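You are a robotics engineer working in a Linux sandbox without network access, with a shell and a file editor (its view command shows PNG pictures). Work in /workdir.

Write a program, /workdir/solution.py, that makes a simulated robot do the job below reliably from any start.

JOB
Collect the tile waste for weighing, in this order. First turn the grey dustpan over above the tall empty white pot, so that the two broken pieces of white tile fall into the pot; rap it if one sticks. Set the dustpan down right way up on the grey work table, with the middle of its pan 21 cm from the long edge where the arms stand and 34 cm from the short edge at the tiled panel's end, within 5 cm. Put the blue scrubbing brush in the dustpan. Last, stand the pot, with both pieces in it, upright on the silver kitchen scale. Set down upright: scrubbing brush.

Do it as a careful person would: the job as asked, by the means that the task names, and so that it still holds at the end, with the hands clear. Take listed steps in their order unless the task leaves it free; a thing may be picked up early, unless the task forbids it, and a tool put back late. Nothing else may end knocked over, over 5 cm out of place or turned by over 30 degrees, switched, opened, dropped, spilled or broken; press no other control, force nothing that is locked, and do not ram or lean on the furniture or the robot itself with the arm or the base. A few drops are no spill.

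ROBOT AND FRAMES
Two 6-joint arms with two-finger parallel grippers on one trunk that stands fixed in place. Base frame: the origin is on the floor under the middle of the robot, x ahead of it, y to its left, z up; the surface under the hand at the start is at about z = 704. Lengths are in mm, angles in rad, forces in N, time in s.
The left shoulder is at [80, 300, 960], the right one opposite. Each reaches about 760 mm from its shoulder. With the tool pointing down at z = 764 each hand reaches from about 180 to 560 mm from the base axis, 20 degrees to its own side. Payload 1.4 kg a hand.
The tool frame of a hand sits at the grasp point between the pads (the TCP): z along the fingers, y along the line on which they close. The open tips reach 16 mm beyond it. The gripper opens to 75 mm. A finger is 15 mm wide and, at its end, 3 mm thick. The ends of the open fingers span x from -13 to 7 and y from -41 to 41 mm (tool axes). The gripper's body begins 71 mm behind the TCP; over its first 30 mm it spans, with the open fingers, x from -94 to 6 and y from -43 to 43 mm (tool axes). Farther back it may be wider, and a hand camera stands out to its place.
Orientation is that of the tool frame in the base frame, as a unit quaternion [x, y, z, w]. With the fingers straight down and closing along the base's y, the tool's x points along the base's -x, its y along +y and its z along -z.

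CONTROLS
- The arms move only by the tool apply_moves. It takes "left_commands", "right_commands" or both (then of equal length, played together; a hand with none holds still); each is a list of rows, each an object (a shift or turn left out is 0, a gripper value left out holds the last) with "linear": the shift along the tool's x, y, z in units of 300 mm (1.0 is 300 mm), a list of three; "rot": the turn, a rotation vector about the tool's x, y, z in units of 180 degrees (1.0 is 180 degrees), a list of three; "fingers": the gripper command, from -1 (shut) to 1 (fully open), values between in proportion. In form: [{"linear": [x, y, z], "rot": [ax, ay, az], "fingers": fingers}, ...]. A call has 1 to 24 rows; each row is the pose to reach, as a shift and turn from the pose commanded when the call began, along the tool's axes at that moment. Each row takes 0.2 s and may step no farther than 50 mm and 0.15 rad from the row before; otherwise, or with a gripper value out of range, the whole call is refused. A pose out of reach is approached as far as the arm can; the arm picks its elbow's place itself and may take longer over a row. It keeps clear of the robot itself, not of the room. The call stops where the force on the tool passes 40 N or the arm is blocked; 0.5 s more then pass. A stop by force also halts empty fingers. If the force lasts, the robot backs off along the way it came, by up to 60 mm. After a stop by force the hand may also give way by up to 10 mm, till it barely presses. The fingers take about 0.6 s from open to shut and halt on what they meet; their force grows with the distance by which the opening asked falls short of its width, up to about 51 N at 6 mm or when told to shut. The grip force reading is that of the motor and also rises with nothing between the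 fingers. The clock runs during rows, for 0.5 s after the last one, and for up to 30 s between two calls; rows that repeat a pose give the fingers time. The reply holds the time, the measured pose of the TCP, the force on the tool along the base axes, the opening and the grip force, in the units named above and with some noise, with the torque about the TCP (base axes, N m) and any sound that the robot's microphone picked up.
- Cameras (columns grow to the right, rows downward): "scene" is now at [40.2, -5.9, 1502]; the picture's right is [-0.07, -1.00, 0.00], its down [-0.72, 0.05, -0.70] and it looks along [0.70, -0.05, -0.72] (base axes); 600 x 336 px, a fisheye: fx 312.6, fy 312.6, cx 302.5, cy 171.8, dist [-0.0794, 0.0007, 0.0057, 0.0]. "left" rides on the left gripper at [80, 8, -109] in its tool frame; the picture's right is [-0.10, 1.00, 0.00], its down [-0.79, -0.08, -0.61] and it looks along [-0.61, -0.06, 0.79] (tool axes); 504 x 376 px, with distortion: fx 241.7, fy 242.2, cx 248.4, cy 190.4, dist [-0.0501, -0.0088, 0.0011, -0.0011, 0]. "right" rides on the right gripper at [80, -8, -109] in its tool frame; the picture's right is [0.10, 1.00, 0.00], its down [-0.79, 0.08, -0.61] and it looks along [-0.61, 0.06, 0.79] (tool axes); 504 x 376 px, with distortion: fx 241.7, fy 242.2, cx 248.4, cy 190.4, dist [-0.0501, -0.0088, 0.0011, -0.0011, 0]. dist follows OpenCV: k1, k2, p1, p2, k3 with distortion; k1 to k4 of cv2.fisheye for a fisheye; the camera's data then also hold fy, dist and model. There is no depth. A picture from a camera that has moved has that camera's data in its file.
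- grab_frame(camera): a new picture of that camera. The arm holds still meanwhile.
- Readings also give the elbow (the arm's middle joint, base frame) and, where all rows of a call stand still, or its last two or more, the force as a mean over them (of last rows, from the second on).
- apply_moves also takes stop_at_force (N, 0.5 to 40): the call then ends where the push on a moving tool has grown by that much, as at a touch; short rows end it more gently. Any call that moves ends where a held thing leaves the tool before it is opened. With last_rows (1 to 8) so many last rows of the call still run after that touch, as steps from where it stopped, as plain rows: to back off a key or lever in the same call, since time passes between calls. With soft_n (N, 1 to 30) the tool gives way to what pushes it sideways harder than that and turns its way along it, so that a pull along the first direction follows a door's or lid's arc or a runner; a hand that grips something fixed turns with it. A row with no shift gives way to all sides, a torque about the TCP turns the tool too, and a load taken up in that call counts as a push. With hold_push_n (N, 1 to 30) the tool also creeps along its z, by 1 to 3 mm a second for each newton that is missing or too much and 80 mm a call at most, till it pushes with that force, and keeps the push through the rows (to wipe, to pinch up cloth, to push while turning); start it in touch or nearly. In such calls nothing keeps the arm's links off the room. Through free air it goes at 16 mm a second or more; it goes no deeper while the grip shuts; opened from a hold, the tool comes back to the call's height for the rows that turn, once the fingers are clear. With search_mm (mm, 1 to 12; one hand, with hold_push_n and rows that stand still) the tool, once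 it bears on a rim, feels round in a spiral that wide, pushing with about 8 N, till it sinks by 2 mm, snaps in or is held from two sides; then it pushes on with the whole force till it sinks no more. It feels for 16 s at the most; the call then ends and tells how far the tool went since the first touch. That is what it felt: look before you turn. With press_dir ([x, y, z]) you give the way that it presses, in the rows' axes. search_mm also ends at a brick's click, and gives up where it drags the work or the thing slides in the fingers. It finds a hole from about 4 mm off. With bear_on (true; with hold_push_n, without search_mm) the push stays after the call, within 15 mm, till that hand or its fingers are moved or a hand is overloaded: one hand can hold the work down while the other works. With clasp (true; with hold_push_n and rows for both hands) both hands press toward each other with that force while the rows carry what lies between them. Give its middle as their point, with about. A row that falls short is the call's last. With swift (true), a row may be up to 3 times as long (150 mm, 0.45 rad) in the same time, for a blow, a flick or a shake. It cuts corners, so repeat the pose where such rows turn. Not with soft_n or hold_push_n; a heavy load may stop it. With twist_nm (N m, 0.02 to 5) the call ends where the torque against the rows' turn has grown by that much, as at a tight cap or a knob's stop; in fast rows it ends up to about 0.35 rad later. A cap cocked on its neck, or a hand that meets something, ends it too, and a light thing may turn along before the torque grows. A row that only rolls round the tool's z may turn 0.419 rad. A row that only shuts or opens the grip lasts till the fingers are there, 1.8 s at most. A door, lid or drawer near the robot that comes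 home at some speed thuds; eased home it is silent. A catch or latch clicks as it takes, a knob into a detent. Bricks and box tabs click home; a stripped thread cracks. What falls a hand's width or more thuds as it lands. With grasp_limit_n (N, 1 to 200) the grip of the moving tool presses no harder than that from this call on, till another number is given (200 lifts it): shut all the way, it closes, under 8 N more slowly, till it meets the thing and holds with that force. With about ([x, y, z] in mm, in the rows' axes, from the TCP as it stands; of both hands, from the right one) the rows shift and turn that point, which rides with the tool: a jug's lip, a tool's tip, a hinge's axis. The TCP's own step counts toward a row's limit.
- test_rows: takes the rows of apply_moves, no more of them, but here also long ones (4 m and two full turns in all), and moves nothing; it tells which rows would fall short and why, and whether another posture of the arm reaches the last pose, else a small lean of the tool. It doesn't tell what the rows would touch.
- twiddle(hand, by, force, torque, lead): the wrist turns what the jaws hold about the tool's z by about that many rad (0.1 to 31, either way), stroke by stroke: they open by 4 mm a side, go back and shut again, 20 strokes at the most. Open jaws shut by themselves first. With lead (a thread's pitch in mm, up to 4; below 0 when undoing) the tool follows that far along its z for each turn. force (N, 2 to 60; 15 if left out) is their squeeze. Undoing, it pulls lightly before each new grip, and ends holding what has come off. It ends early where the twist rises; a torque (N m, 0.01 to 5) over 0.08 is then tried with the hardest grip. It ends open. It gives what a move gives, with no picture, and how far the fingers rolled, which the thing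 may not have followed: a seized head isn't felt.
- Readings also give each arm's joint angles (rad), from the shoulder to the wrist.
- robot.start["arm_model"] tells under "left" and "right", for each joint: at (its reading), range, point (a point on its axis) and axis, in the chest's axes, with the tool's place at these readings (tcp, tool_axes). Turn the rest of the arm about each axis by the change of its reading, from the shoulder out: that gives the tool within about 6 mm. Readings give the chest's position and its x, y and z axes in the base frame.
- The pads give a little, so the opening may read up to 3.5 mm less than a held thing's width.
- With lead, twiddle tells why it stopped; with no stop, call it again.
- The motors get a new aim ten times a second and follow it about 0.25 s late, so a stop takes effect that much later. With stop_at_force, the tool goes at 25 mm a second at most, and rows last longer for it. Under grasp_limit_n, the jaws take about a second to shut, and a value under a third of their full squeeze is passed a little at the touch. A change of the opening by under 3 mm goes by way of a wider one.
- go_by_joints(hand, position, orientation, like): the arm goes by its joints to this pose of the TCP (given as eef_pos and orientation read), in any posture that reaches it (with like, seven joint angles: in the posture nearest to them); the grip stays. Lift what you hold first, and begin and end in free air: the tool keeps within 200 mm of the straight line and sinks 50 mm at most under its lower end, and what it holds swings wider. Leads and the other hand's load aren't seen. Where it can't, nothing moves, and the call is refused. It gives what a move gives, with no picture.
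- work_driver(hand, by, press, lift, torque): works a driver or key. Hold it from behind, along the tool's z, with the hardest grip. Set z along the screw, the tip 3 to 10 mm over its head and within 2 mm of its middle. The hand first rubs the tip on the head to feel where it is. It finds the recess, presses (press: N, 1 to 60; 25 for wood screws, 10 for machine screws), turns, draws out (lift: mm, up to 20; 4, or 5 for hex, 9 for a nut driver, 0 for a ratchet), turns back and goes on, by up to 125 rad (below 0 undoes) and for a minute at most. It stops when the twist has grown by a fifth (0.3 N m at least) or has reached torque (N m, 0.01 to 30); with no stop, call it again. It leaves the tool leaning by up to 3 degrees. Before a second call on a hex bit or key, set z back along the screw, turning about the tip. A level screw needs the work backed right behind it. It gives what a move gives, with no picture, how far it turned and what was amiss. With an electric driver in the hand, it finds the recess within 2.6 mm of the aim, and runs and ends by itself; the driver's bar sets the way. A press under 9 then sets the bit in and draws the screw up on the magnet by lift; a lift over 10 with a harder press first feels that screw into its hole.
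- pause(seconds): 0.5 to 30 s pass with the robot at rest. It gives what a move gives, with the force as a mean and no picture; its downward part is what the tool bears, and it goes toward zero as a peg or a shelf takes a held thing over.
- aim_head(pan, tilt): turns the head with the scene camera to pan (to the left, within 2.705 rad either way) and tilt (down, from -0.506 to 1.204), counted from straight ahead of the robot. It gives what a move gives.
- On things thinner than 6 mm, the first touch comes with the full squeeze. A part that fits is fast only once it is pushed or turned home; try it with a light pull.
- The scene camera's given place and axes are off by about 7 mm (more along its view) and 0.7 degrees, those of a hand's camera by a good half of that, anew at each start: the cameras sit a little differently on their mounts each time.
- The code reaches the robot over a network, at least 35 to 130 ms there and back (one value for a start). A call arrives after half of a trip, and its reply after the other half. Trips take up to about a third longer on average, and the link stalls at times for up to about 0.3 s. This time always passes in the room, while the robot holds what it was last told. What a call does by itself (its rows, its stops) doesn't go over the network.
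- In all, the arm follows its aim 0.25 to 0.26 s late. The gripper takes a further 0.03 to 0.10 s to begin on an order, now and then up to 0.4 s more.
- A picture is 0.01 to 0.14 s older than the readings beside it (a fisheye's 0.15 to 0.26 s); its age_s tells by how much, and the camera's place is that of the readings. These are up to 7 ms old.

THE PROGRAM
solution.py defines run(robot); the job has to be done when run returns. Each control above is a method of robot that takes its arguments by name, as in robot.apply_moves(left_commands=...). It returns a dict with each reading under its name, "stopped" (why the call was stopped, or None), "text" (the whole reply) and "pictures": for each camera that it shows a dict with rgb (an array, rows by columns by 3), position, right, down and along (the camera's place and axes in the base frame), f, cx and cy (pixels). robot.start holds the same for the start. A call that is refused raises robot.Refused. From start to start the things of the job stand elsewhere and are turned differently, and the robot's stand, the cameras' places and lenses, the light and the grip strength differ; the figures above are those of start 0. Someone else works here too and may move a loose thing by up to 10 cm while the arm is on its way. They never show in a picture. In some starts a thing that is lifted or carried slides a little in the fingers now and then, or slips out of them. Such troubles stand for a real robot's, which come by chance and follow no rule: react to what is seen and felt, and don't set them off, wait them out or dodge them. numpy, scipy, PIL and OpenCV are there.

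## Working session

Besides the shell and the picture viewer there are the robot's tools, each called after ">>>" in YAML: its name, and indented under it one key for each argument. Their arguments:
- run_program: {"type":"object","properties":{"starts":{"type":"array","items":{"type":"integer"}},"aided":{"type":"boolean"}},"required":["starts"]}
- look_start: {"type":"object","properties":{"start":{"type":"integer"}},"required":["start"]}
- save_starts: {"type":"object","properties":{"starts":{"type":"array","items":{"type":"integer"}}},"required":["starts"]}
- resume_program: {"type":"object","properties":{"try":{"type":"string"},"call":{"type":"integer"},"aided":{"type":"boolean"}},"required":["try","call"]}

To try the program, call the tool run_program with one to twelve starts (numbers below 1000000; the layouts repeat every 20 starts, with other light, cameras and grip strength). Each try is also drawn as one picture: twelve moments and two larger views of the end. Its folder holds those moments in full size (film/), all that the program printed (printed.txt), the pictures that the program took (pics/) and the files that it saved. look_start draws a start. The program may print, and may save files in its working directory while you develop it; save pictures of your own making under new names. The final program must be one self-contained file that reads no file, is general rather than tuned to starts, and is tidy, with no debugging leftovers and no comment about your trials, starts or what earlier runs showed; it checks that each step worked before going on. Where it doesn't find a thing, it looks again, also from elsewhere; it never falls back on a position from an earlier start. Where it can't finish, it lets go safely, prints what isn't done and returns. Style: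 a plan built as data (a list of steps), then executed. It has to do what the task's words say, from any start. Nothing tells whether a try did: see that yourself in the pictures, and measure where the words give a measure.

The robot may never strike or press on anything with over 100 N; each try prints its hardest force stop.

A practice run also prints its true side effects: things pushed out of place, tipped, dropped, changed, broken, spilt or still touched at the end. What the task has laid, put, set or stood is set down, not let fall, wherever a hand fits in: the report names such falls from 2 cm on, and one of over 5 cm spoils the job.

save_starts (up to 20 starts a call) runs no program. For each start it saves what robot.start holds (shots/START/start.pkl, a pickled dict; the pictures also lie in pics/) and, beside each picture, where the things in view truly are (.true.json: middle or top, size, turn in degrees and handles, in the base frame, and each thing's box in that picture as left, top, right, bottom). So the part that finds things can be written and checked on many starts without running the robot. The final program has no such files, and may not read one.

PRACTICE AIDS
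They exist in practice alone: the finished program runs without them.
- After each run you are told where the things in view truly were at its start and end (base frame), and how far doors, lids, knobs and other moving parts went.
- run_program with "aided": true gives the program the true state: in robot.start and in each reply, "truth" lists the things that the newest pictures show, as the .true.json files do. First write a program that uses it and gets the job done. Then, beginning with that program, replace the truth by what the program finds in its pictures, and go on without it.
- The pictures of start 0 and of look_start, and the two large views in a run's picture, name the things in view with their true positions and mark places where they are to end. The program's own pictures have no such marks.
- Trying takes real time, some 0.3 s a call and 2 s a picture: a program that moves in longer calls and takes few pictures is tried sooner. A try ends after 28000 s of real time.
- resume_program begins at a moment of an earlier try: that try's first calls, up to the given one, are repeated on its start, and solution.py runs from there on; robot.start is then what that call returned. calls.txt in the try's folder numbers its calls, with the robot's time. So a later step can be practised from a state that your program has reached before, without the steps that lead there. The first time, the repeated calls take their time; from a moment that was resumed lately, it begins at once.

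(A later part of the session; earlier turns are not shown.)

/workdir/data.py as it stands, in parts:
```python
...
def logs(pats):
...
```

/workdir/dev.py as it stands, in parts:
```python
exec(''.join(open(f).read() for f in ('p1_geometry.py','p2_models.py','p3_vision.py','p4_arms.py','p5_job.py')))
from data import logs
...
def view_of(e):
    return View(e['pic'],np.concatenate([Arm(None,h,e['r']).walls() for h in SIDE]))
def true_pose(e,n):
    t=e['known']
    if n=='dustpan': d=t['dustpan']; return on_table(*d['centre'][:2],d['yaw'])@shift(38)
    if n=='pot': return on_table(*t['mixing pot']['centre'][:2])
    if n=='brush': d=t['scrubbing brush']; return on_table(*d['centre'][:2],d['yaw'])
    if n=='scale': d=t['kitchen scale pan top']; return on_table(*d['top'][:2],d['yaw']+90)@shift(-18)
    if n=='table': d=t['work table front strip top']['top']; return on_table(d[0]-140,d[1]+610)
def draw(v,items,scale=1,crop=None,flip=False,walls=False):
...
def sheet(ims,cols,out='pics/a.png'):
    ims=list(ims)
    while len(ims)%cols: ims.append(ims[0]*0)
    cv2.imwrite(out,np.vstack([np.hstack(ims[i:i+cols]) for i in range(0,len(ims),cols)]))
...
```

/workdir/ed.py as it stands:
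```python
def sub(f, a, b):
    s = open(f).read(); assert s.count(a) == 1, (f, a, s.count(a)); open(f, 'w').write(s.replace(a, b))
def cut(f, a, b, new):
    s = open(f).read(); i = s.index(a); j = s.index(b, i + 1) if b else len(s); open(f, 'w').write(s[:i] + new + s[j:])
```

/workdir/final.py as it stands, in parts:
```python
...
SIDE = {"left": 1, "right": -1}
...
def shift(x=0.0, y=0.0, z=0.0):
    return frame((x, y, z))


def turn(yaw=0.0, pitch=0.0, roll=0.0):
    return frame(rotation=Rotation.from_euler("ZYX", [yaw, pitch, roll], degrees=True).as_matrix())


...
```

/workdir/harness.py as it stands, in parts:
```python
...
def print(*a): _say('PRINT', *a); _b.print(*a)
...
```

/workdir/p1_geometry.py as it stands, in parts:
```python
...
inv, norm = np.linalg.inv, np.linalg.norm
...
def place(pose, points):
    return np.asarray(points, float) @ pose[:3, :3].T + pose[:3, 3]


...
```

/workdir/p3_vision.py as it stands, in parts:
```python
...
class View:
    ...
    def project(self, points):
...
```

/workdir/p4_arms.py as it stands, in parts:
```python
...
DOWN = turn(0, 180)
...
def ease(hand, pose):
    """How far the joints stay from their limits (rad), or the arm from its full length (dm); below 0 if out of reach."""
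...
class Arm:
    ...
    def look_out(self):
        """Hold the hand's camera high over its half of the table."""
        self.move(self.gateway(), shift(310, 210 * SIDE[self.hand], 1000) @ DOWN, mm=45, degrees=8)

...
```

```bash
cd /workdir && python3 chk.py 030; grep -E "find|look_out|rap" runs/030_start148/full.txt | cut -c1-170 | head -40; grep -A3 " rap \|/rap" runs/030_start14[12]/full.txt | cut -c1-250 | head -12
```

```text
030_start141 in in pan[-4. -6.] br[ 5.  7. 41.]t0 pot[ 4. -5. 65.] q 0.69 0.52 0.7 0.77 reach 1 | Done.
030_start142 in in pan[ 2. -8.] br[ 4. -4. 41.]t0 pot[10. -8. 65.] q 0.69 0.54 0.7 0.83 reach 0 | Done.
030_start148 in in pan[  7. -10.] br[19. -5. 41.]t0 pot[ 14. -14.  65.] q 0.68 0.56 0.6 0.81 reach 0 | Done.
    find dustpan (array([541.1, 56.3, 703.9]), 0) [0.79, 0.53, 0.48, 0.32]
    find table (array([335.9, 487.1, 703.9]), 0) [0.94, 0.76, 0.63, 0.6]
  24.0 l survey/search/look_out/move 11 [313.9 214.1 1001.1] [0.2 -0.3 -0 ] w 75.0 F [-6 3 -4] lag [-4 -4 -1 -0 0 -0] ease 0.13 0.13 
    find dustpan (array([546.6, 39.5, 702 ]), -1) [0.75, 0.49, 0.44, 0.23]
  38.4 l survey/search/look_out/move 11 [313.9 212.3 995.8] [0.3 -0.3 -0.1] w 75.0 F [-6 1 -4] lag [-1 -3 1 -0 0 -0] ease 0.15 0.14 
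    find brush None [0.18, 0.16, 0.0, 0.0]
  44.9 r survey/search/look_out/move 11 [311 -212.6 999.7] [-0.3 0.1 -0 ] w 74.7 F [-5 -1 -2] lag [-1 3 -1 0 -0 0] ease 0.13 0.13 
    find brush None [0.0, 0.0, 0.0, 0.0]
  57.2 l survey/search/look_out/move 11 [310.2 212.5 1000.3] [0.8 -0.3 -0.1] w 75.0 F [-5 2 -3] lag [2 -3 0 -0 1 -0] ease 0.14 0.12 
    find pot None [0.45, 0.34, 0.33, 0.27]
  65.5 r survey/search/look_out/move 11 [314.4 -214.8 1001.4] [-0.1 0.1 -0 ] w 74.7 F [-8 -2 -4] lag [-0 5 -3 0 -0 0] ease 0.12 0.13 
    find pot (array([447.8, -215.5, 712.7]), -1) [0.74, 0.33, 0.31, 0.29]
    find scale (array([439.2, -412.3, 703.1]), 0) [0.9, 0.67, 0.54, 0.44]
    find dustpan (array([540.3, 54.9, 704.1]), 0) [0.79, 0.79, 0.54, 0.48, 0.39]
    find brush (array([553.1, 388.2, 704.5]), 156) [0.81, 0.2, 0.13, 0.11]
    find pot (array([406.8, -150.7, 707.6]), 11) [0.67, 0.65, 0.28, 0.27, 0.25]
    find scale (array([437.3, -415.4, 702.3]), 0) [0.84, 0.83, 0.67, 0.6, 0.53]
 167.8 l empty_pan/tip_pan/rap 9 [353.4 -247.4 1119.7] [-103.9 39.3 83 ] w 2.8 F [-0 -2 -3] lag [-1 1 16 -1 -1 0] ease 0.03 -0.02 
    find dustpan (array([551 , 145.7, 704.6]), 0) [0.82, 0.82, 0.41, 0.35, 0.31]
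    find brush (array([553 , 388 , 704.9]), 156) [0.81, 0.81, 0.2, 0.18, 0.14]
    find pot (array([405.1, -151.9, 710.6]), 10) [0.66, 0.64, 0.29, 0.25, 0.22]
    find scale (array([437.1, -414.6, 702.6]), 0) [0.83, 0.8, 0.69, 0.5, 0.49]
    find dustpan (array([552.4, 147 , 705.1]), 0) [0.82, 0.81, 0.44, 0.38, 0.36]
    find brush (array([572.8, 142.9, 711 ]), 90) [0.72, 0.71, 0.18, 0.17, 0.14]
    find pot (array([405.1, -151.4, 712.6]), 11) [0.65, 0.64, 0.32, 0.32, 0.25]
    find scale (array([438.3, -415.6, 702.2]), 0) [0.84, 0.83, 0.68, 0.53, 0.52]
    find dustpan (array([552.6, 145.6, 705.5]), 0) [0.82, 0.81, 0.39, 0.37, 0.3]
    find brush (array([577.9, 143.4, 706.4]), 90) [0.73, 0.72, 0.2, 0.17, 0.11]
    find pot (array([469 , -429.1, 722.2]), -40) [0.66, 0.62, 0.32, 0.31, 0.25]
    find scale (array([438.1, -415.6, 702.6]), 0) [0.86, 0.83, 0.58, 0.49, 0.37]
runs/030_start141/full.txt: 156.8 l empty_pan/tip_pan/rap 9 [384.4 -228.1 1120.7] [-102.6 45.1 79.3] w 2.6 F [-0 -0 -1] lag [-3 2 10 0 -1 0] ease 0.03 -0.02 
runs/030_start141/full.txt-      TRUE pan [-49.3 35.4 116.1] corner [39 25 15] tri in pan [183 -230 81] pot [3 0 -122]
runs/030_start141/full.txt- 162.3 l empty_pan/carry/move 24 [452.3 120.5 1020.4] [-51.6 -25.3 23.9] w 2.6 F [8 -4 1] lag [2 -7 13 -3 -3 -0] ease 0.65 0.69 
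runs/030_start141/full.txt-      TRUE pan [-34.8 10.3 20.7] corner [5 2 50] tri in pan [161 -184 -156] pot [3 -1 -122]
--
runs/030_start142/full.txt: 151.8 l empty_pan/tip_pan/rap 9 [386.3 -207.2 1122.1] [-101.2 41 78.9] w 2.8 F [-1 4 -4] lag [-9 -0 9 0 -1 0] ease 0.14 0.11 
runs/030_start142/full.txt-      TRUE pan [-46.3 39.3 119 ] corner [22 23 26] tri in pan [212 -220 84] pot [4 -2 -122] quad in pan [213 -219 67] pot [10 12 -115]
runs/030_start142/full.txt- 157.3 l empty_pan/carry/move 24 [443.1 142.7 1008.1] [-41.5 -33.5 16.3] w 2.8 F [6 -4 1] lag [-5 -7 12 -3 -3 -0] ease 0.82 0.86 
runs/030_start142/full.txt-      TRUE pan [-33.9 7.7 16.3] corner [-7 -14 62] tri in pan [168 -162 -175] pot [3 -3 -122] quad in pan [176 -148 -171] pot [13 10 -115]
```

```bash
cd /workdir && grep -E "find brush" runs/030_start14[12]/full.txt | head -8; cat > x18.py <<'E'
from dev import *
ims=[]
for e in logs(['030*']):
    if e['cam']=='left' and 'search' in e['tag'] and any(f[0]=='brush' for f in e['fits']):
        v=view_of(e); ims.append(draw(v,[('brush',f[3],(0,0,255)) for f in e['fits']]+[('brush',true_pose(e,'brush'),(0,255,0))],1.2,walls=True))
sheet(ims,3)
E
python3 x18.py
```

```text
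runs/030_start141/full.txt:    find brush (array([514.5, 438.2, 714.3]), 110) [0.73, 0.3, 0.08, 0.06]
runs/030_start141/full.txt:    find brush (array([523.6, 457.9, 707.8]), 113) [0.76, 0.75, 0.12, 0.06, 0.06]
runs/030_start141/full.txt:    find brush (array([526.4, 460.3, 704.6]), 113) [0.75, 0.75, 0.16, 0.12, 0.05]
runs/030_start141/full.txt:    find brush (array([558.4, 214.7, 704.5]), 89) [0.81, 0.81, 0.17, 0.14, 0.09]
runs/030_start141/full.txt:    find brush (array([558.6, 214.5, 704.2]), 89) [0.82, 0.81, 0.19, 0.13, 0.12]
runs/030_start142/full.txt:    find brush (array([311.4, 440.6, 706.7]), -30) [0.76, 0.54, 0.18, 0.11]
runs/030_start142/full.txt:    find brush (array([326.3, 442.9, 704 ]), -31) [0.79, 0.79, 0.16, 0.04, 0.02]
runs/030_start142/full.txt:    find brush (array([326.6, 444 , 703.1]), -32) [0.79, 0.79, 0.17, 0.04, 0.02]
```

View /workdir/pics/a.png

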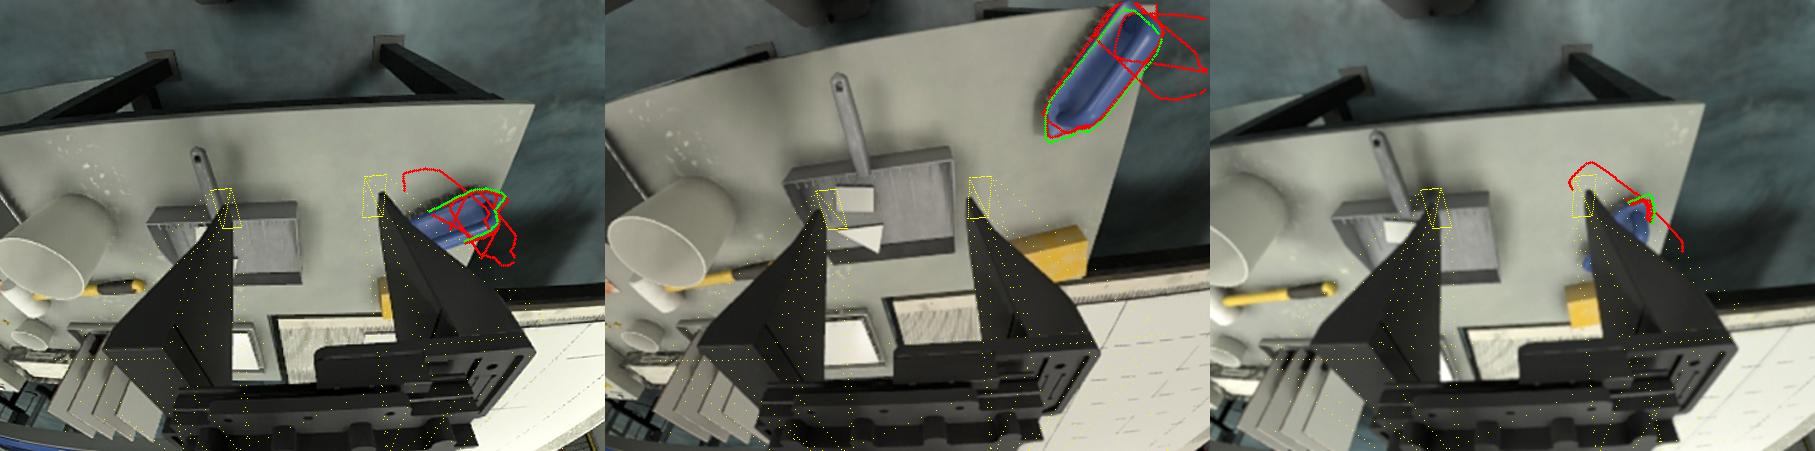

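```bash
cd /workdir && python3 - <<'E'
from dev import *
for x,z,p in((350,1050,-10),(330,1040,-12),(320,1060,-12),(340,1030,-12),(300,1050,-14)): print(x,z,p,round(ease('left',shift(x,210,z)@turn(0,p)@DOWN),2))
from ed import *
sub('p4_arms.py','shift(310, 210 * SIDE[self.hand], 1000) @ DOWN','shift(320, 210 * SIDE[self.hand], 1040) @ turn(0, -12) @ DOWN')
E
./mk.sh; (cat final.py harness.py; echo 'MODE="slip"'; cat exp2.py) > solution.py && python3 -c "import solution"
```

```text
350 1050 -10 0.07
330 1040 -12 0.16
320 1060 -12 0.08
340 1030 -12 0.2
300 1050 -14 0.15
1011 final.py
```

>>> run_program:
  starts: [143,144,145,146,147,149,150,152]
  aided: true

```text
start 143: the program ran to its end; ended at 314 s after 159 calls; force stops 0; side effects: brush tipped; brush was dropped, not set down; scrubbing brush was let fall 8 cm into its place; picture: runs/031_start143/film.png
truly, at the start (base frame, mm): dustpan middle [542.0, 15.0, 736.0], turned 0.0 degrees; mixing pot middle [500.0, -222.0, 769.0], turned 32.0 degrees; broken tile piece middle [650.0, -28.0, 714.0], turned -90.0 degrees; broken tile piece middle [562.0, -20.0, 711.0], turned -90.0 degrees; work table front strip top [480.0, -120.0, 704.0], turned -90.0 degrees; scrubbing brush middle [478.0, 392.0, 746.0], turned -26.0 degrees; dustpan top [580.0, 15.0, 709.0], turned 0.0 degrees; kitchen scale pan top [498.0, -455.0, 722.0], turned -90.0 degrees; kitchen scale middle [480.0, -455.0, 713.0], turned -90.0 degrees; kitchen scale tare button middle [394.0, -510.0, 723.0], slid to -0.0 (shut 0.0, open 2.0); tiling sponge middle [730.0, 375.0, 727.0]; rubber mallet middle [700.0, -365.0, 733.0], turned -87.0 degrees
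truly, at the end (base frame, mm): dustpan middle [525.0, 139.0, 736.0], turned -1.0 degrees; mixing pot middle [414.0, -137.0, 769.0], turned 39.0 degrees; broken tile piece middle [404.0, -132.0, 719.0], turned -93.0 degrees; work table front strip top [480.0, -120.0, 704.0], turned -90.0 degrees; scrubbing brush middle [488.0, 302.0, 747.0], turned -8.0 degrees; dustpan top [563.0, 139.0, 709.0], turned -1.0 degrees; kitchen scale pan top [498.0, -455.0, 722.0], turned -90.0 degrees; kitchen scale tare button middle [394.0, -510.0, 723.0], slid to -0.0 (shut 0.0, open 2.0); kitchen scale middle [480.0, -455.0, 713.0], turned -90.0 degrees; lifter lever middle [459.0, -790.0, 766.0], turned to 48.0 degrees (shut 48.0, open 0.0); suction lifter middle [480.0, -790.0, 760.0], turned -90.0 degrees
truly, parts that move: kitchen scale tare button slides from 0 (shut) to 2 (open) mm: -0 at the start, -0 to -0 on the way, -0 at the end; lifter lever turns from 48 (shut) to 0 (open) degrees: 48 at the start, 48 to 48 on the way, 48 at the end
Trouble: the pot is not where it was.
forced slip 28 [-49. 149.  83.]
Trouble: the brush left the fingers.
Trouble: the brush is not where it was.
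Trouble: the brush is not where it was.
Trouble: the brush is not where it was.
Trouble: the brush is not where it was.
Trouble: the brush is not where it was.
Trouble: the brush is not where it was.
Trouble: the brush is not where it was.
Not done: put the brush in the dustpan; stand the pot on the scale

start 144: the program ran to its end; ended at 315 s after 160 calls; force stops 0; side effects: brush tipped; brush was dropped, not set down; picture: runs/031_start144/film.png
truly, at the start (base frame, mm): dustpan middle [476.0, 150.0, 736.0], turned 0.0 degrees; mixing pot middle [442.0, -82.0, 769.0], turned 146.0 degrees; broken tile piece middle [584.0, 107.0, 714.0], turned -90.0 degrees; broken tile piece middle [496.0, 115.0, 711.0], turned -90.0 degrees; work table front strip top [380.0, -20.0, 704.0], turned -90.0 degrees; scrubbing brush middle [354.0, 495.0, 746.0], turned 179.0 degrees; dustpan top [514.0, 150.0, 709.0], turned 0.0 degrees; kitchen scale pan top [432.0, -320.0, 722.0], turned -90.0 degrees; kitchen scale middle [414.0, -320.0, 713.0], turned -90.0 degrees; kitchen scale tare button middle [328.0, -375.0, 723.0], slid to -0.0 (shut 0.0, open 2.0); rubber mallet middle [634.0, -230.0, 733.0], turned -87.0 degrees; tiling sponge middle [630.0, 475.0, 727.0]; notched spreader middle [600.0, -574.0, 739.0], turned -86.0 degrees; suction lifter middle [380.0, -690.0, 760.0], turned -90.0 degrees
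truly, at the end (base frame, mm): dustpan middle [419.0, 241.0, 736.0], turned 0.0 degrees; mixing pot middle [435.0, -89.0, 769.0], turned 143.0 degrees; broken tile piece middle [444.0, -95.0, 712.0], turned -140.0 degrees; broken tile piece middle [426.0, -79.0, 719.0], turned -57.0 degrees; work table front strip top [380.0, -20.0, 704.0], turned -90.0 degrees; scrubbing brush middle [567.0, 403.0, 730.0], turned -14.0 degrees; dustpan top [457.0, 240.0, 709.0], turned 0.0 degrees; kitchen scale pan top [432.0, -320.0, 722.0], turned -90.0 degrees; lifter lever middle [359.0, -690.0, 766.0], turned to 48.0 degrees (shut 48.0, open 0.0); suction lifter middle [380.0, -690.0, 760.0], turned -90.0 degrees; kitchen scale tare button middle [328.0, -375.0, 723.0], slid to -0.0 (shut 0.0, open 2.0); grout float middle [380.0, -870.0, 739.0], turned -98.0 degrees; kitchen scale middle [414.0, -320.0, 713.0], turned -90.0 degrees; notched spreader middle [600.0, -574.0, 739.0], turned -86.0 degrees
truly, parts that move: kitchen scale tare button slides from 0 (shut) to 2 (open) mm: -0 at the start, -0 to -0 on the way, -0 at the end; lifter lever turns from 48 (shut) to 0 (open) degrees: 48 at the start, 48 to 48 on the way, 48 at the end
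forced slip 53 [-66. 173.  81.]
Trouble: the brush left the fingers.
Trouble: the brush is not to be seen.
Trouble: the brush is not to be seen.
Trouble: the brush is not to be seen.
Trouble: the brush is not to be seen.
Trouble: the brush is not to be seen.
Trouble: the brush is not to be seen.
Trouble: the brush is not to be seen.
Not done: get both pieces into the pot (one lies on the table); put the brush in the dustpan; stand the pot on the scale

start 145: the program ran to its end; ended at 267 s after 125 calls; force stops 0; side effects: scrubbing brush was let fall 4 cm into its place; picture: runs/031_start145/film.png
truly, at the start (base frame, mm): dustpan middle [442.0, 256.0, 736.0], turned 0.0 degrees; mixing pot middle [429.0, -19.0, 769.0], turned -42.0 degrees; broken tile piece middle [550.0, 213.0, 714.0], turned -90.0 degrees; broken tile piece middle [462.0, 221.0, 711.0], turned -90.0 degrees; work table front strip top [380.0, -20.0, 704.0], turned -90.0 degrees; scrubbing brush middle [503.0, 505.0, 746.0], turned 85.0 degrees; dustpan top [480.0, 256.0, 709.0], turned 0.0 degrees; kitchen scale pan top [398.0, -214.0, 722.0], turned -90.0 degrees; kitchen scale middle [380.0, -214.0, 713.0], turned -90.0 degrees; kitchen scale tare button middle [294.0, -269.0, 723.0], slid to -0.0 (shut 0.0, open 2.0); rubber mallet middle [600.0, -124.0, 733.0], turned -87.0 degrees; tiling sponge middle [630.0, 475.0, 727.0]; notched spreader middle [600.0, -574.0, 739.0], turned -86.0 degrees; lifter lever middle [359.0, -690.0, 766.0], turned to 48.0 degrees (shut 48.0, open 0.0); suction lifter middle [380.0, -690.0, 760.0], turned -90.0 degrees
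truly, at the end (base frame, mm): dustpan middle [427.0, 242.0, 736.0], turned -1.0 degrees; mixing pot middle [427.0, -26.0, 769.0], turned -45.0 degrees; broken tile piece middle [431.0, -29.0, 712.0], turned -145.0 degrees; broken tile piece middle [427.0, -35.0, 719.0], turned 81.0 degrees; work table front strip top [380.0, -20.0, 704.0], turned -90.0 degrees; scrubbing brush middle [427.0, 299.0, 774.0], turned 79.0 degrees; dustpan top [465.0, 242.0, 709.0], turned -1.0 degrees; kitchen scale pan top [398.0, -214.0, 722.0], turned -90.0 degrees; lifter lever middle [359.0, -690.0, 766.0], turned to 48.0 degrees (shut 48.0, open 0.0); suction lifter middle [380.0, -690.0, 760.0], turned -90.0 degrees; grout float middle [380.0, -870.0, 739.0], turned -98.0 degrees; notched spreader middle [600.0, -574.0, 739.0], turned -86.0 degrees
truly, parts that move: kitchen scale tare button slides from 0 (shut) to 2 (open) mm: -0 at the start, -0 to -0 on the way, -0 at the end; lifter lever turns from 48 (shut) to 0 (open) degrees: 48 at the start, 48 to 48 on the way, 48 at the end
forced slip -6 [ 21. 118.  83.]
Trouble: the brush left the fingers.
Trouble: the brush is not where it was.
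Trouble: the brush is not where it was.
Trouble: the brush is not where it was.
Trouble: the brush is not where it was.
Trouble: the brush is not where it was.
Trouble: the brush is not where it was.
Trouble: the brush is not where it was.
Not done: get both pieces into the pot (one lies on the table); put the brush in the dustpan; stand the pot on the scale

start 146: the program ran to its end; ended at 278 s after 177 calls; force stops 0; side effects: none; picture: runs/031_start146/film.png
truly, at the start (base frame, mm): dustpan middle [542.0, 197.0, 736.0], turned 0.0 degrees; mixing pot middle [498.0, -72.0, 769.0], turned 143.0 degrees; broken tile piece middle [650.0, 154.0, 714.0], turned -90.0 degrees; broken tile piece middle [562.0, 162.0, 711.0], turned -90.0 degrees; work table front strip top [480.0, -70.0, 704.0], turned -90.0 degrees; scrubbing brush middle [509.0, 456.0, 746.0], turned 118.0 degrees; dustpan top [580.0, 197.0, 709.0], turned 0.0 degrees; kitchen scale pan top [498.0, -273.0, 722.0], turned -90.0 degrees; kitchen scale tare button middle [394.0, -328.0, 723.0], slid to -0.0 (shut 0.0, open 2.0); kitchen scale middle [480.0, -273.0, 713.0], turned -90.0 degrees; rubber mallet middle [700.0, -183.0, 733.0], turned -87.0 degrees; tiling sponge middle [730.0, 425.0, 727.0]
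truly, at the end (base frame, mm): dustpan middle [510.0, 194.0, 736.0], turned 0.0 degrees; mixing pot middle [517.0, -279.0, 787.0], turned 114.0 degrees; work table front strip top [480.0, -70.0, 704.0], turned -90.0 degrees; scrubbing brush middle [567.0, 194.0, 750.0], turned 75.0 degrees; dustpan top [548.0, 194.0, 709.0], turned 0.0 degrees; lifter lever middle [459.0, -740.0, 766.0], turned to 48.0 degrees (shut 48.0, open 0.0); suction lifter middle [480.0, -740.0, 760.0], turned -90.0 degrees
truly, parts that move: kitchen scale tare button slides from 0 (shut) to 2 (open) mm: -0 at the start, -0 to -0 on the way, -0 at the end; lifter lever turns from 48 (shut) to 0 (open) degrees: 48 at the start, 48 to 48 on the way, 48 at the end
forced slip -8 [-15. 116.  83.]
Trouble: the brush left the fingers.
Trouble: the brush is not where it was.
Trouble: the fingers missed the brush.
Trouble: the brush is not where it was.
Done.

start 147: the program ran to its end; ended at 256 s after 120 calls; force stops 0; side effects: brush tipped; brush was dropped, not set down; scrubbing brush was let fall 5 cm into its place; picture: runs/031_start147/film.png
truly, at the start (base frame, mm): dustpan middle [475.0, 100.0, 736.0], turned 0.0 degrees; mixing pot middle [436.0, -132.0, 769.0], turned 167.0 degrees; broken tile piece middle [583.0, 57.0, 714.0], turned -90.0 degrees; broken tile piece middle [495.0, 65.0, 711.0], turned -90.0 degrees; work table front strip top [380.0, -70.0, 704.0], turned -90.0 degrees; scrubbing brush middle [329.0, 386.0, 746.0], turned -167.0 degrees; dustpan top [513.0, 100.0, 709.0], turned 0.0 degrees; kitchen scale pan top [431.0, -370.0, 722.0], turned -90.0 degrees; kitchen scale middle [413.0, -370.0, 713.0], turned -90.0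 degrees; kitchen scale tare button middle [327.0, -425.0, 723.0], slid to -0.0 (shut 0.0, open 2.0); rubber mallet middle [633.0, -280.0, 733.0], turned -87.0 degrees; tiling sponge middle [630.0, 425.0, 727.0]; notched spreader middle [600.0, -624.0, 739.0], turned -86.0 degrees
truly, at the end (base frame, mm): dustpan middle [416.0, 190.0, 736.0], turned -1.0 degrees; mixing pot middle [441.0, -149.0, 769.0], turned 156.0 degrees; broken tile piece middle [429.0, -161.0, 719.0], turned -113.0 degrees; work table front strip top [380.0, -70.0, 704.0], turned -90.0 degrees; scrubbing brush middle [280.0, 368.0, 730.0], turned -119.0 degrees; dustpan top [454.0, 190.0, 709.0], turned -1.0 degrees; kitchen scale pan top [431.0, -370.0, 722.0], turned -90.0 degrees; lifter lever middle [359.0, -740.0, 766.0], turned to 48.0 degrees (shut 48.0, open 0.0); suction lifter middle [380.0, -740.0, 760.0], turned -90.0 degrees; kitchen scale middle [413.0, -370.0, 713.0], turned -90.0 degrees; notched spreader middle [600.0, -624.0, 739.0], turned -86.0 degrees
truly, parts that move: kitchen scale tare button slides from 0 (shut) to 2 (open) mm: -0 at the start, -0 to -0 on the way, -0 at the end; lifter lever turns from 48 (shut) to 0 (open) degrees: 48 at the start, 48 to 48 on the way, 48 at the end
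forced slip 12 [-84. 135.  82.]
Trouble: the brush left the fingers.
Trouble: the brush is not where it was.
Trouble: the brush is not where it was.
Trouble: the brush is not where it was.
Trouble: the brush is not where it was.
Trouble: the brush is not where it was.
Trouble: the brush is not where it was.
Trouble: the brush is not where it was.
Not done: put the brush in the dustpan; stand the pot on the scale

start 149: the program ran to its end; ended at 239 s after 153 calls; force stops 0; side effects: none; picture: runs/031_start149/film.png
truly, at the start (base frame, mm): dustpan middle [527.0, 100.0, 736.0], turned 0.0 degrees; mixing pot middle [522.0, -185.0, 769.0], turned 5.0 degrees; broken tile piece middle [635.0, 57.0, 714.0], turned -90.0 degrees; broken tile piece middle [547.0, 65.0, 711.0], turned -90.0 degrees; work table front strip top [430.0, -70.0, 704.0], turned -90.0 degrees; scrubbing brush middle [413.0, 446.0, 746.0], turned 59.0 degrees; dustpan top [565.0, 100.0, 709.0], turned 0.0 degrees; kitchen scale pan top [483.0, -370.0, 722.0], turned -90.0 degrees; kitchen scale middle [465.0, -370.0, 713.0], turned -90.0 degrees; kitchen scale tare button middle [379.0, -425.0, 723.0], slid to -0.0 (shut 0.0, open 2.0); rubber mallet middle [685.0, -280.0, 733.0], turned -87.0 degrees; tiling sponge middle [680.0, 425.0, 727.0]; notched spreader middle [650.0, -624.0, 739.0], turned -86.0 degrees
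truly, at the end (base frame, mm): dustpan middle [472.0, 191.0, 736.0], turned 0.0 degrees; mixing pot middle [492.0, -376.0, 787.0], turned -19.0 degrees; work table front strip top [430.0, -70.0, 704.0], turned -90.0 degrees; scrubbing brush middle [512.0, 188.0, 750.0], turned 89.0 degrees; dustpan top [510.0, 191.0, 709.0], turned 0.0 degrees; kitchen scale pan top [483.0, -370.0, 722.0], turned -90.0 degrees; lifter lever middle [409.0, -740.0, 766.0], turned to 48.0 degrees (shut 48.0, open 0.0); kitchen scale tare button middle [379.0, -425.0, 723.0], slid to -0.0 (shut 0.0, open 2.0); suction lifter middle [430.0, -740.0, 760.0], turned -90.0 degrees; kitchen scale middle [465.0, -370.0, 713.0], turned -90.0 degrees
truly, parts that move: kitchen scale tare button slides from 0 (shut) to 2 (open) mm: -0 at the start, -0 to -0 on the way, -0 at the end; lifter lever turns from 48 (shut) to 0 (open) degrees: 48 at the start, 48 to 48 on the way, 48 at the end
forced slip 3 [-41. 125.  81.]
Trouble: the brush left the fingers.
Done.

start 150: the program ran to its end; ended at 341 s after 171 calls; force stops 0; side effects: brush tipped; brush was dropped, not set down; picture: runs/031_start150/film.png
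truly, at the start (base frame, mm): dustpan middle [492.0, 84.0, 736.0], turned 0.0 degrees; mixing pot middle [493.0, -184.0, 769.0], turned -103.0 degrees; broken tile piece middle [600.0, 41.0, 714.0], turned -90.0 degrees; broken tile piece middle [512.0, 49.0, 711.0], turned -90.0 degrees; work table front strip top [430.0, -120.0, 704.0], turned -90.0 degrees; scrubbing brush middle [445.0, 402.0, 746.0], turned -156.0 degrees; dustpan top [530.0, 84.0, 709.0], turned 0.0 degrees; kitchen scale pan top [448.0, -386.0, 722.0], turned -90.0 degrees; kitchen scale middle [430.0, -386.0, 713.0], turned -90.0 degrees; kitchen scale tare button middle [344.0, -441.0, 723.0], slid to -0.0 (shut 0.0, open 2.0); rubber mallet middle [650.0, -296.0, 733.0], turned -87.0 degrees; tiling sponge middle [680.0, 375.0, 727.0]
truly, at the end (base frame, mm): dustpan middle [467.0, 138.0, 736.0], turned 0.0 degrees; mixing pot middle [408.0, -190.0, 769.0], turned -105.0 degrees; broken tile piece middle [398.0, -182.0, 719.0], turned -39.0 degrees; work table front strip top [430.0, -120.0, 704.0], turned -90.0 degrees; scrubbing brush middle [385.0, 367.0, 730.0], turned -144.0 degrees; dustpan top [505.0, 138.0, 709.0], turned 0.0 degrees; kitchen scale pan top [448.0, -386.0, 722.0], turned -90.0 degrees; kitchen scale tare button middle [344.0, -441.0, 723.0], slid to -0.0 (shut 0.0, open 2.0); lifter lever middle [409.0, -790.0, 766.0], turned to 48.0 degrees (shut 48.0, open 0.0); kitchen scale middle [430.0, -386.0, 713.0], turned -90.0 degrees; suction lifter middle [430.0, -790.0, 760.0], turned -90.0 degrees
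truly, parts that move: kitchen scale tare button slides from 0 (shut) to 2 (open) mm: -0 at the start, -0 to -0 on the way, -0 at the end; lifter lever turns from 48 (shut) to 0 (open) degrees: 48 at the start, 48 to 48 on the way, 48 at the end
Trouble: the pot is not where it was.
Trouble: the pot is not where it was.
forced slip 56 [-35. 177.  80.]
Trouble: the brush left the fingers.
Trouble: the brush is not where it was.
Trouble: the brush is not where it was.
Trouble: the brush is not where it was.
Trouble: the brush is not where it was.
Trouble: the brush is not where it was.
Trouble: the brush is not where it was.
Trouble: the brush is not where it was.
Not done: put the brush in the dustpan; stand the pot on the scale

start 152: the program ran to its end; ended at 325 s after 159 calls; force stops 0; side effects: brush tipped; brush was dropped, not set down; scrubbing brush was let fall 9 cm into its place; picture: runs/031_start152/film.png
truly, at the start (base frame, mm): dustpan middle [522.0, 100.0, 736.0], turned 0.0 degrees; mixing pot middle [507.0, -147.0, 769.0], turned 30.0 degrees; broken tile piece middle [630.0, 57.0, 714.0], turned -90.0 degrees; broken tile piece middle [542.0, 65.0, 711.0], turned -90.0 degrees; work table front strip top [430.0, -70.0, 704.0], turned -90.0 degrees; scrubbing brush middle [489.0, 437.0, 746.0], turned 166.0 degrees; dustpan top [560.0, 100.0, 709.0], turned 0.0 degrees; kitchen scale pan top [478.0, -370.0, 722.0], turned -90.0 degrees; kitchen scale middle [460.0, -370.0, 713.0], turned -90.0 degrees; kitchen scale tare button middle [374.0, -425.0, 723.0], slid to -0.0 (shut 0.0, open 2.0); rubber mallet middle [680.0, -280.0, 733.0], turned -87.0 degrees; tiling sponge middle [680.0, 425.0, 727.0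]; notched spreader middle [650.0, -624.0, 739.0], turned -86.0 degrees
truly, at the end (base frame, mm): dustpan middle [471.0, 189.0, 736.0], turned 0.0 degrees; mixing pot middle [468.0, -115.0, 769.0], turned 38.0 degrees; broken tile piece middle [472.0, -118.0, 712.0], turned -151.0 degrees; broken tile piece middle [460.0, -116.0, 719.0], turned -88.0 degrees; work table front strip top [430.0, -70.0, 704.0], turned -90.0 degrees; scrubbing brush middle [601.0, 353.0, 731.0], turned 148.0 degrees; dustpan top [509.0, 189.0, 709.0], turned 0.0 degrees; kitchen scale pan top [478.0, -370.0, 722.0], turned -90.0 degrees; lifter lever middle [409.0, -740.0, 766.0], turned to 48.0 degrees (shut 48.0, open 0.0); suction lifter middle [430.0, -740.0, 760.0], turned -90.0 degrees; kitchen scale middle [460.0, -370.0, 713.0], turned -90.0 degrees
truly, parts that move: kitchen scale tare button slides from 0 (shut) to 2 (open) mm: -0 at the start, -0 to -0 on the way, -0 at the end; lifter lever turns from 48 (shut) to 0 (open) degrees: 48 at the start, 48 to 48 on the way, 48 at the end
forced slip 21 [ -9. 144.  83.]
Trouble: the brush left the fingers.
Trouble: the brush is not where it was.
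Trouble: the brush is not where it was.
Trouble: the brush is not where it was.
Trouble: the brush is not where it was.
Trouble: the brush is not where it was.
Trouble: the brush is not where it was.
Trouble: the brush is not where it was.
Not done: get both pieces into the pot (one lies on the table); put the brush in the dustpan; stand the pot on the scale
```

```bash
cd /workdir && python3 chk.py 031 | cut -c1-110; for f in $(grep -l "brush left the fingers\|brush.*slipped" runs/0[012]*/full.txt); do echo $f; grep -B3 -m1 "PRINT.*brush left the fingers\|PRINT.*brush.*slipped" $f | cut -c1-200; done; cat > x19.py <<'E'
from dev import *
import itertools
ims=[]
for r,g in itertools.groupby(logs(['031*']),key=lambda e:e['id'].split(':')[0]):
    g=list(g); k=[i for i,e in enumerate(g) if e['cam']=='left' and 'brush' in e['tag']][0]
    k=[i for i in range(k,len(g)) if 'survey' in g[i]['tag']][0]; e=g[k]; d=e['truth']['scrubbing brush']; v=view_of(e)
    u=v.project(np.array(d['centre'])).round(); print(r,d['tilt'],d['yaw'],place(inv(true_pose(e,'dustpan')),d['centre']).round(),np.array(d['handles'][0])-d['centre'])
    ims.append(draw(v,[],4,list(np.r_[u-55,u+55])))
sheet(ims,4)
E
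python3 x19.py
```

```text
031_start143 in in pan[ 13. -11.] br[-75. 163.  38.]t62 pot[-84. 318.  47.] q 0.73 0.12 0.34 9 reach 0 | pot i
031_start144 in in pan[  7. -10.] br[110. 163.  21.]t111 pot[  3. 231.  47.] q 0.68 0.51 0.68 9 reach 0 | forc
031_start145 in in pan[15. -8.] br[-38.  57.  65.]t22 pot[ 29. 188.  47.] q 0.65 0.56 0.08 9 reach 0 | forced 
031_start146 in in pan[-2. -6.] br[19.  0. 41.]t0 pot[19. -6. 65.] q 0.66 0.51 0.04 0.9 reach 25 | forced slip
031_start147 in in pan[  4. -10.] br[-174.  178.   21.]t106 pot[ 10. 221.  47.] q 0.72 0.51 0.26 9 reach 1 | f
031_start149 in in pan[10. -9.] br[ 2. -3. 41.]t0 pot[ 9. -6. 65.] q 0.68 0.5 0.58 0.78 reach 0 | forced slip 
031_start150 in in pan[  5. -12.] br[-120.  229.   21.]t106 pot[-40. 196.  47.] q 0.7 0.06 0.26 9 reach 12 | p
031_start152 in in pan[  9. -11.] br[ 92. 164.  22.]t114 pot[-10. 255.  47.] q 0.69 0.54 0.21 9 reach 1 | forc
runs/022_start43/full.txt
 153.3 l place_brush/pick/fingers 2 [475.9 395.5 776 ] [-32.5 -18.6 6.8] w 25.3 F [3 1 2] lag [82 -6 72 5 -6 -6] ease 1.17 0.95 
 155.1 l place_brush/carry/move 6 [469.2 393.3 841.8] [-32 -17.1 5.1] w 25.3 F [-2 -1 -4] lag [80 -10 85 6 -8 -6] ease 0.91 0.70 
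 157.0 l place_brush/carry/move 10 [524.1 279.3 864.5] [-55.6 -16.6 7.4] w 0.2 F [5 -0 0] lag [0 0 0 0 0 0] ease 0.74 0.74 stopped in row 7 (left hand): the held thing left the tool; the commanded pos
PRINT Once more: put the brush in the dustpan, as the brush left the fingers.
runs/026_start121/full.txt
    fit brush q 0.72 sh 1.00 [518.9 439.5 702.5] [112.5 -2.2 -0.1] moved [1.3 -0.1 -0.8] 0.2
 149.3 l place_brush/pick/fingers 2 [521.4 427.6 772.5] [112.2 8 0.2] w 25.0 F [-2 -1 3] lag [-2 -4 -7 0 1 -1] ease 0.51 0.51 
 151.1 l place_brush/carry/move 6 [517.5 425.7 838.7] [112.5 7.9 1.6] w 0.0 F [1 1 -2] lag [3 -3 7 1 -1 -1] ease 0.37 0.37 
PRINT Trouble: the brush left the fingers.
031_start143 62 -8.0 [-78. 162.  43.] [-15. -28.  14.]
031_start144 111 -14.0 [110. 162.  26.] [ -2.  32. -12.]
031_start145 22 79.0 [-39.  57.  70.] [ -4. -21.  27.]
031_start146 17 64.0 [78. 87. 55.] [  3. -14.  31.]
031_start147 106 -119.0 [-177.  176.   26.] [-24.  23. -10.]
031_start149 17 86.0 [-48.  35.  65.] [ -1. -19.  29.]
031_start150 106 -144.0 [-120.  229.   26.] [-12.  31. -10.]
031_start152 114 148.0 [ 92. 164.  27.] [ 24.  21. -14.]
```

View /workdir/pics/a.png

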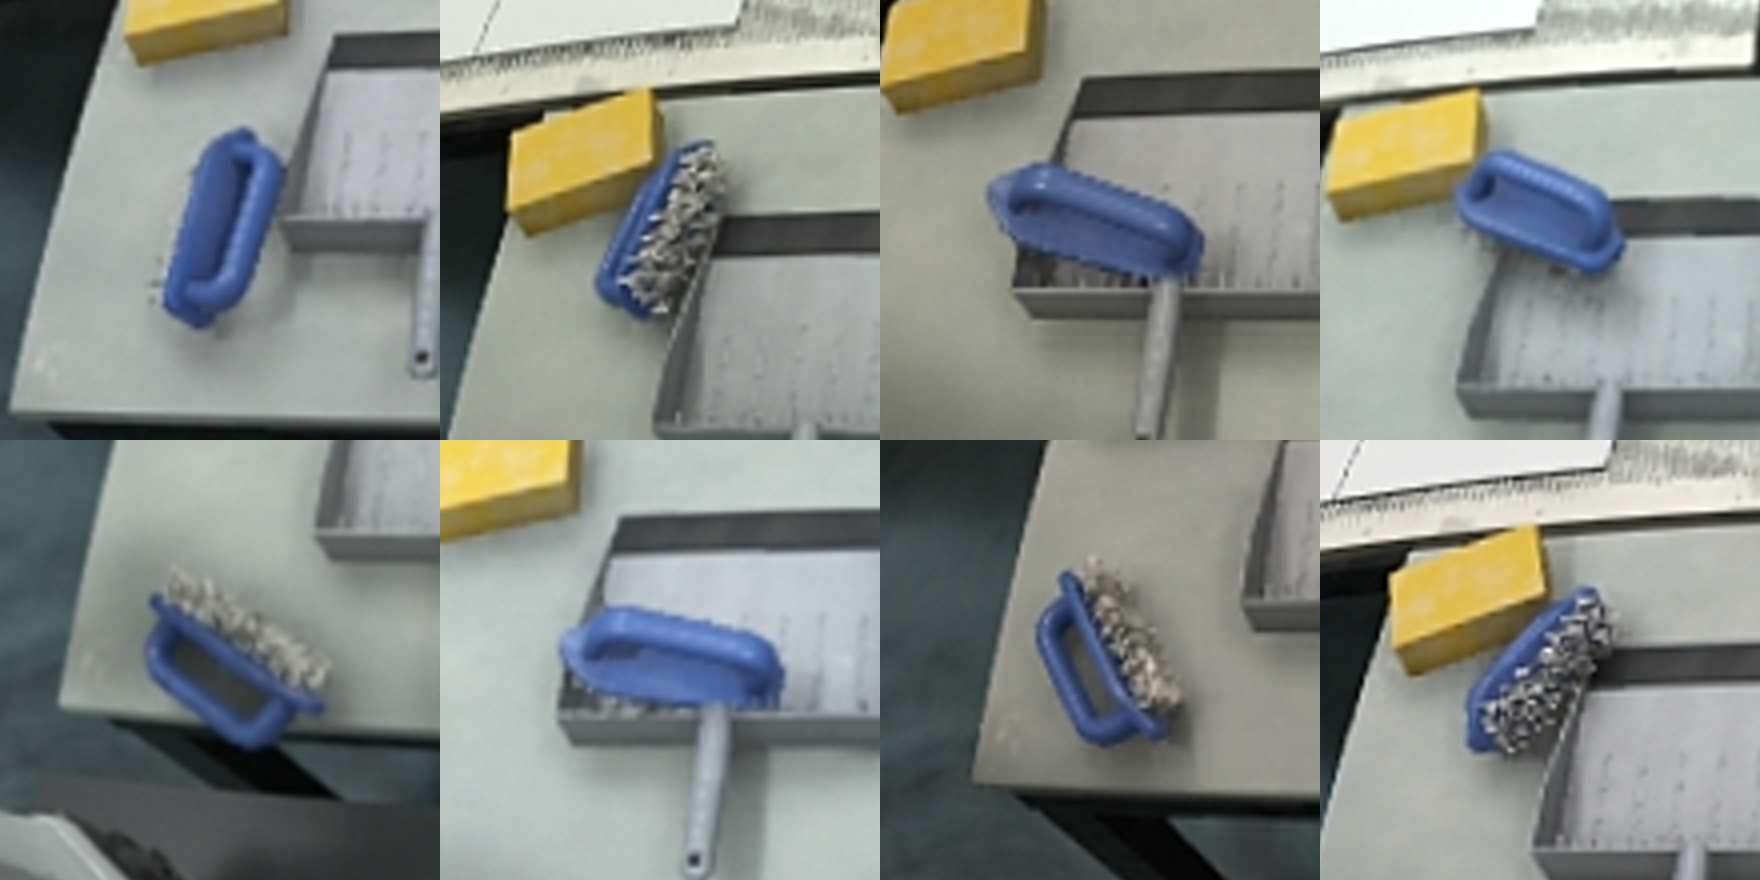

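```bash
cd /workdir && for s in 145 146; do echo == $s; awk '/forced slip/{f=1} f' runs/031_start$s/full.txt | grep -E "fit brush|find brush|PRINT|fingers|pick/move" | cut -c1-190 | head -$([ $s = 145 ] && echo 12 || echo 42); done; cat > x20.py <<'E'
from dev import *
import itertools
ims=[]
for r,g in itertools.groupby(logs(['031_start145','031_start146','031_start149']),key=lambda e:e['id'].split(':')[0]):
    g=list(g); k=[i for i,e in enumerate(g) if e['cam']=='left' and 'brush' in e['tag']][0]
    k=[i for i in range(k,len(g)) if 'survey' in g[i]['tag']][0]
    for e in [e for e in g[k:] if e['cam']=='left'][:2]:
        v=view_of(e); ims.append(draw(v,[('brush',e['fits'][0][1],(0,255,0))]+[('brush',f[3],c) for f,c in zip(e['fits'],[(0,0,255),(0,255,255)])],1.15))
sheet(ims,3)
E
python3 x20.py
```

```text
== 145
PRINT forced slip -6 [21 118 83]
PRINT Trouble: the brush left the fingers.
    find brush (array([442.3, 311.2, 704.5]), -105) [0.62, 0.15, 0.12, 0.1, 0.0]
 138.5 l place_brush/pick/fingers 2 [227.6 580.4 987.1] [60.1 -31 -0.2] w 66.4 F [-1 -1 -1] lag [-0 -2 -2 0 -0 0] ease 0.77 0.78 
 141.7 l place_brush/pick/move 13 [444.5 322.8 863.5] [74.5 -0.5 -0.3] w 66.4 F [-7 1 -2] lag [1 -3 -5 -0 0 0] ease 0.53 0.54 
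 142.5 l place_brush/pick/move 1 [446.3 320.2 860.4] [74.8 0.1 -0.1] w 66.4 F [-4 -1 -1] lag [-0 -3 -5 -0 0 -0] ease 0.53 0.54 
    fit brush q 0.34 sh 0.83 [424.2 303.2 700.2] [-111 -1.1 -0.6] moved [-18.2 -8 -4.3] 5.6
    fit brush q 0.35 sh 0.88 [424.2 303.7 692.9] [-111.7 -7.9 -1.2] moved [0 0.6 -7.3] 6.9
PRINT Trouble: the brush is not where it was.
    find brush (array([442.4, 310.2, 704.5]), -105) [0.61, 0.61, 0.16, 0.13, 0.12]
 156.1 l place_brush/pick/fingers 2 [231.4 578.9 977 ] [59.8 -29.7 0 ] w 66.4 F [-1 -2 -1] lag [-1 -1 -2 0 0 0] ease 0.78 0.79 
 159.4 l place_brush/pick/move 13 [443.8 322.5 863.2] [75.3 -0.2 0.1] w 66.4 F [-1 1 -0] lag [1 -3 -5 -0 0 0] ease 0.53 0.54 
== 146
PRINT forced slip -8 [-15 116 83]
PRINT Trouble: the brush left the fingers.
    find brush (array([652.6, 283.8, 703.6]), -116) [0.46, 0.16, 0.15, 0.04, 0.0]
 131.7 l place_brush/pick/fingers 2 [230.8 580.5 982.8] [60.5 -30.8 -1.3] w 66.3 F [-2 -3 -2] lag [1 -4 -2 0 -1 -0] ease 0.79 0.80 
 134.8 l place_brush/pick/move 13 [660.5 292.7 867.5] [64.4 -29.9 -25.1] w 66.3 F [-12 1 0] lag [-4 -6 -6 1 0 -0] ease 0.44 0.48 
 135.6 l place_brush/pick/move 1 [656.8 293.6 858.6] [64.1 -29.8 -23.7] w 66.3 F [-3 0 0] lag [-3 -7 -5 1 -0 -1] ease 0.45 0.50 
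    fit brush q 0.36 sh 0.58 [652.6 271 706.2] [-118.1 0 -1.2] moved [-0.1 -12.7 2.6] 2.3
    fit brush q 0.58 sh 0.53 [621.8 276.5 719.1] [-109.4 17.2 -19.7] moved [-30.7 5.4 12.9] 27.6
 137.3 l place_brush/pick/move 5 [660.6 248.9 862.3] [61.5 -40 -9.6] w 66.3 F [-7 2 1] lag [-5 -16 -6 5 3 1] ease 0.01 -0.14 left hand out of reach, approached as far as the arm can: row 4 (
    fit brush q 0.25 sh 0.60 [620 279.6 716.4] [-114 17.4 -20.2] moved [-1.9 3.1 -2.6] 4.5
    fit brush q 0.26 sh 0.58 [625.1 281.8 714.6] [-114.1 22.7 -16.8] moved [5.1 2.2 -1.8] 6.3
PRINT Trouble: the brush is not where it was.
    find brush (array([659.4, 298.3, 704.2]), 63) [0.52, 0.48, 0.16, 0.15, 0.08]
 152.4 l place_brush/pick/fingers 2 [228.7 576.1 979.2] [59.7 -30.1 0.5] w 66.3 F [-2 -3 -2] lag [2 -55 90 7 3 2] ease 0.78 0.45 
 155.8 l place_brush/pick/move 13 [655.7 293.1 870.8] [63.1 -30.3 -25.1] w 66.3 F [7 0 1] lag [3 -27 28 7 4 2] ease 0.49 0.18 
 156.6 l place_brush/pick/move 1 [654 290.5 860 ] [62.7 -30.1 -23.8] w 66.3 F [4 -0 1] lag [3 -27 28 6 4 2] ease 0.49 0.18 
    fit brush q 0.47 sh 0.67 [643 295.5 716.7] [62.3 0 1.6] moved [-16.4 -2.8 12.5] 1.6
    fit brush q 0.67 sh 0.56 [625.9 292.3 724.2] [62.5 -2 24.3] moved [-17 -3.2 7.5] 22.9
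 158.2 l place_brush/pick/move 5 [665.6 273.2 860.5] [57.5 -30.3 -12.7] w 66.3 F [-6 0 1] lag [6 -34 27 9 8 2] ease 0.01 -0.57 left hand out of reach, approached as far as the arm can: row 3
    fit brush q 0.65 sh 0.73 [649.3 291.4 738.9] [63.6 -4.6 21.9] moved [23.4 -0.9 14.7] 3.6
 159.8 l place_brush/pick/move 3 [664.4 273 862.4] [57.3 -30.2 -12.5] w 66.3 F [-5 0 1] lag [21 -49 30 13 13 3] ease 0.01 -1.00 left hand out of reach, approached as far as the arm can: row 
    fit brush q 0.69 sh 0.66 [637.3 290.5 723.7] [63.6 -3.7 21.8] moved [-12.1 -1 -15.2] 0.9
 161.5 l place_brush/pick/move 3 [663 273 859.6] [57.1 -30.1 -12.2] w 66.3 F [-5 -0 0] lag [29 -58 23 18 18 3] ease 0.01 -1.32 left hand out of reach, approached as far as the arm can: row 1
    fit brush q 0.71 sh 0.68 [637.9 289.3 724.6] [63.6 -4 21.6] moved [0.6 -1.2 0.9] 0.4
 163.2 l place_brush/pick/move 4 [657.9 271.1 847.7] [56 -30.2 -9.5] w 66.3 F [1 0 0] lag [27 -55 12 21 20 4] ease 0.00 -1.41 left hand out of reach, approached as far as the arm can: row 1 
    fit brush q 0.66 sh 0.75 [637.1 288.3 725.3] [63.8 -4.3 20.9] moved [-0.8 -1 0.7] 0.7
 166.9 l place_brush/pick/fingers 2 [654 270.9 824.6] [54.7 -31.2 -6.4] w 0.1 F [4 1 -1] lag [16 -46 -2 23 23 4] ease 0.01 -1.42 
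PRINT Trouble: the fingers missed the brush.
 168.1 l let_go/fingers 2 [653 270.5 825.3] [54.6 -31.1 -6.3] w 44.7 F [2 -0 -0] lag [17 -46 -3 23 23 4] ease 0.01 -1.42 
    find brush (array([656.4, 300.5, 704.3]), 63) [0.51, 0.47, 0.16, 0.09, 0.05]
 182.7 l place_brush/pick/fingers 2 [231.3 580.4 989 ] [60.4 -31.7 -1.2] w 66.2 F [-0 1 1] lag [130 -199 263 22 24 4] ease 0.78 -0.85 
 185.8 l place_brush/pick/move 13 [650.5 287.8 861 ] [62.9 -29.1 -24.8] w 66.2 F [-13 0 -0] lag [42 -65 15 23 24 4] ease 0.53 -1.15 
 186.6 l place_brush/pick/move 1 [651.6 290.8 859.7] [62.9 -29.8 -24 ] w 66.2 F [-4 1 1] lag [42 -64 16 23 24 4] ease 0.51 -1.16 
    fit brush q 0.42 sh 0.64 [640.5 300.3 714 ] [63 0.3 3.1] moved [-15.9 -0.2 9.8] 3.1
    fit brush q 0.66 sh 0.61 [623.5 292.6 724.4] [63.6 -2.9 22.5] moved [-17 -7.8 10.3] 19.7
 188.1 l place_brush/pick/move 4 [665.2 272.7 875.1] [58.3 -31.5 -13.3] w 66.2 F [-9 1 0] lag [42 -74 -11 27 31 5] ease 0.01 -2.01 left hand out of reach, approached as far as the arm can: r
    fit brush q 0.10 sh 0.68 [630.9 299.4 738.1] [64.1 -4.2 22.5] moved [7.5 6.9 13.7] 1.4
    fit brush q 0.68 sh 0.77 [658.6 287.2 753.3] [65 -6.6 14 ] moved [27.6 -12.2 15.2] 8.8
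 190.0 l place_brush/pick/move 3 [661.1 272.9 866 ] [57.5 -30.8 -11.8] w 66.2 F [-6 1 2] lag [58 -90 -5 31 32 5] ease 0.01 -2.33 left hand out of reach, approached as far as the arm can: row
    fit brush q 0.06 sh 0.78 [671 283.7 756.3] [62.2 -6.9 12.9] moved [12.4 -3.5 3 ] 3.1
    fit brush q 0.04 sh 0.76 [661.1 296.9 758.8] [43.7 -8.4 18.6] moved [-9.8 13.1 2.5] 18.7
PRINT Trouble: the brush is not where it was.
```

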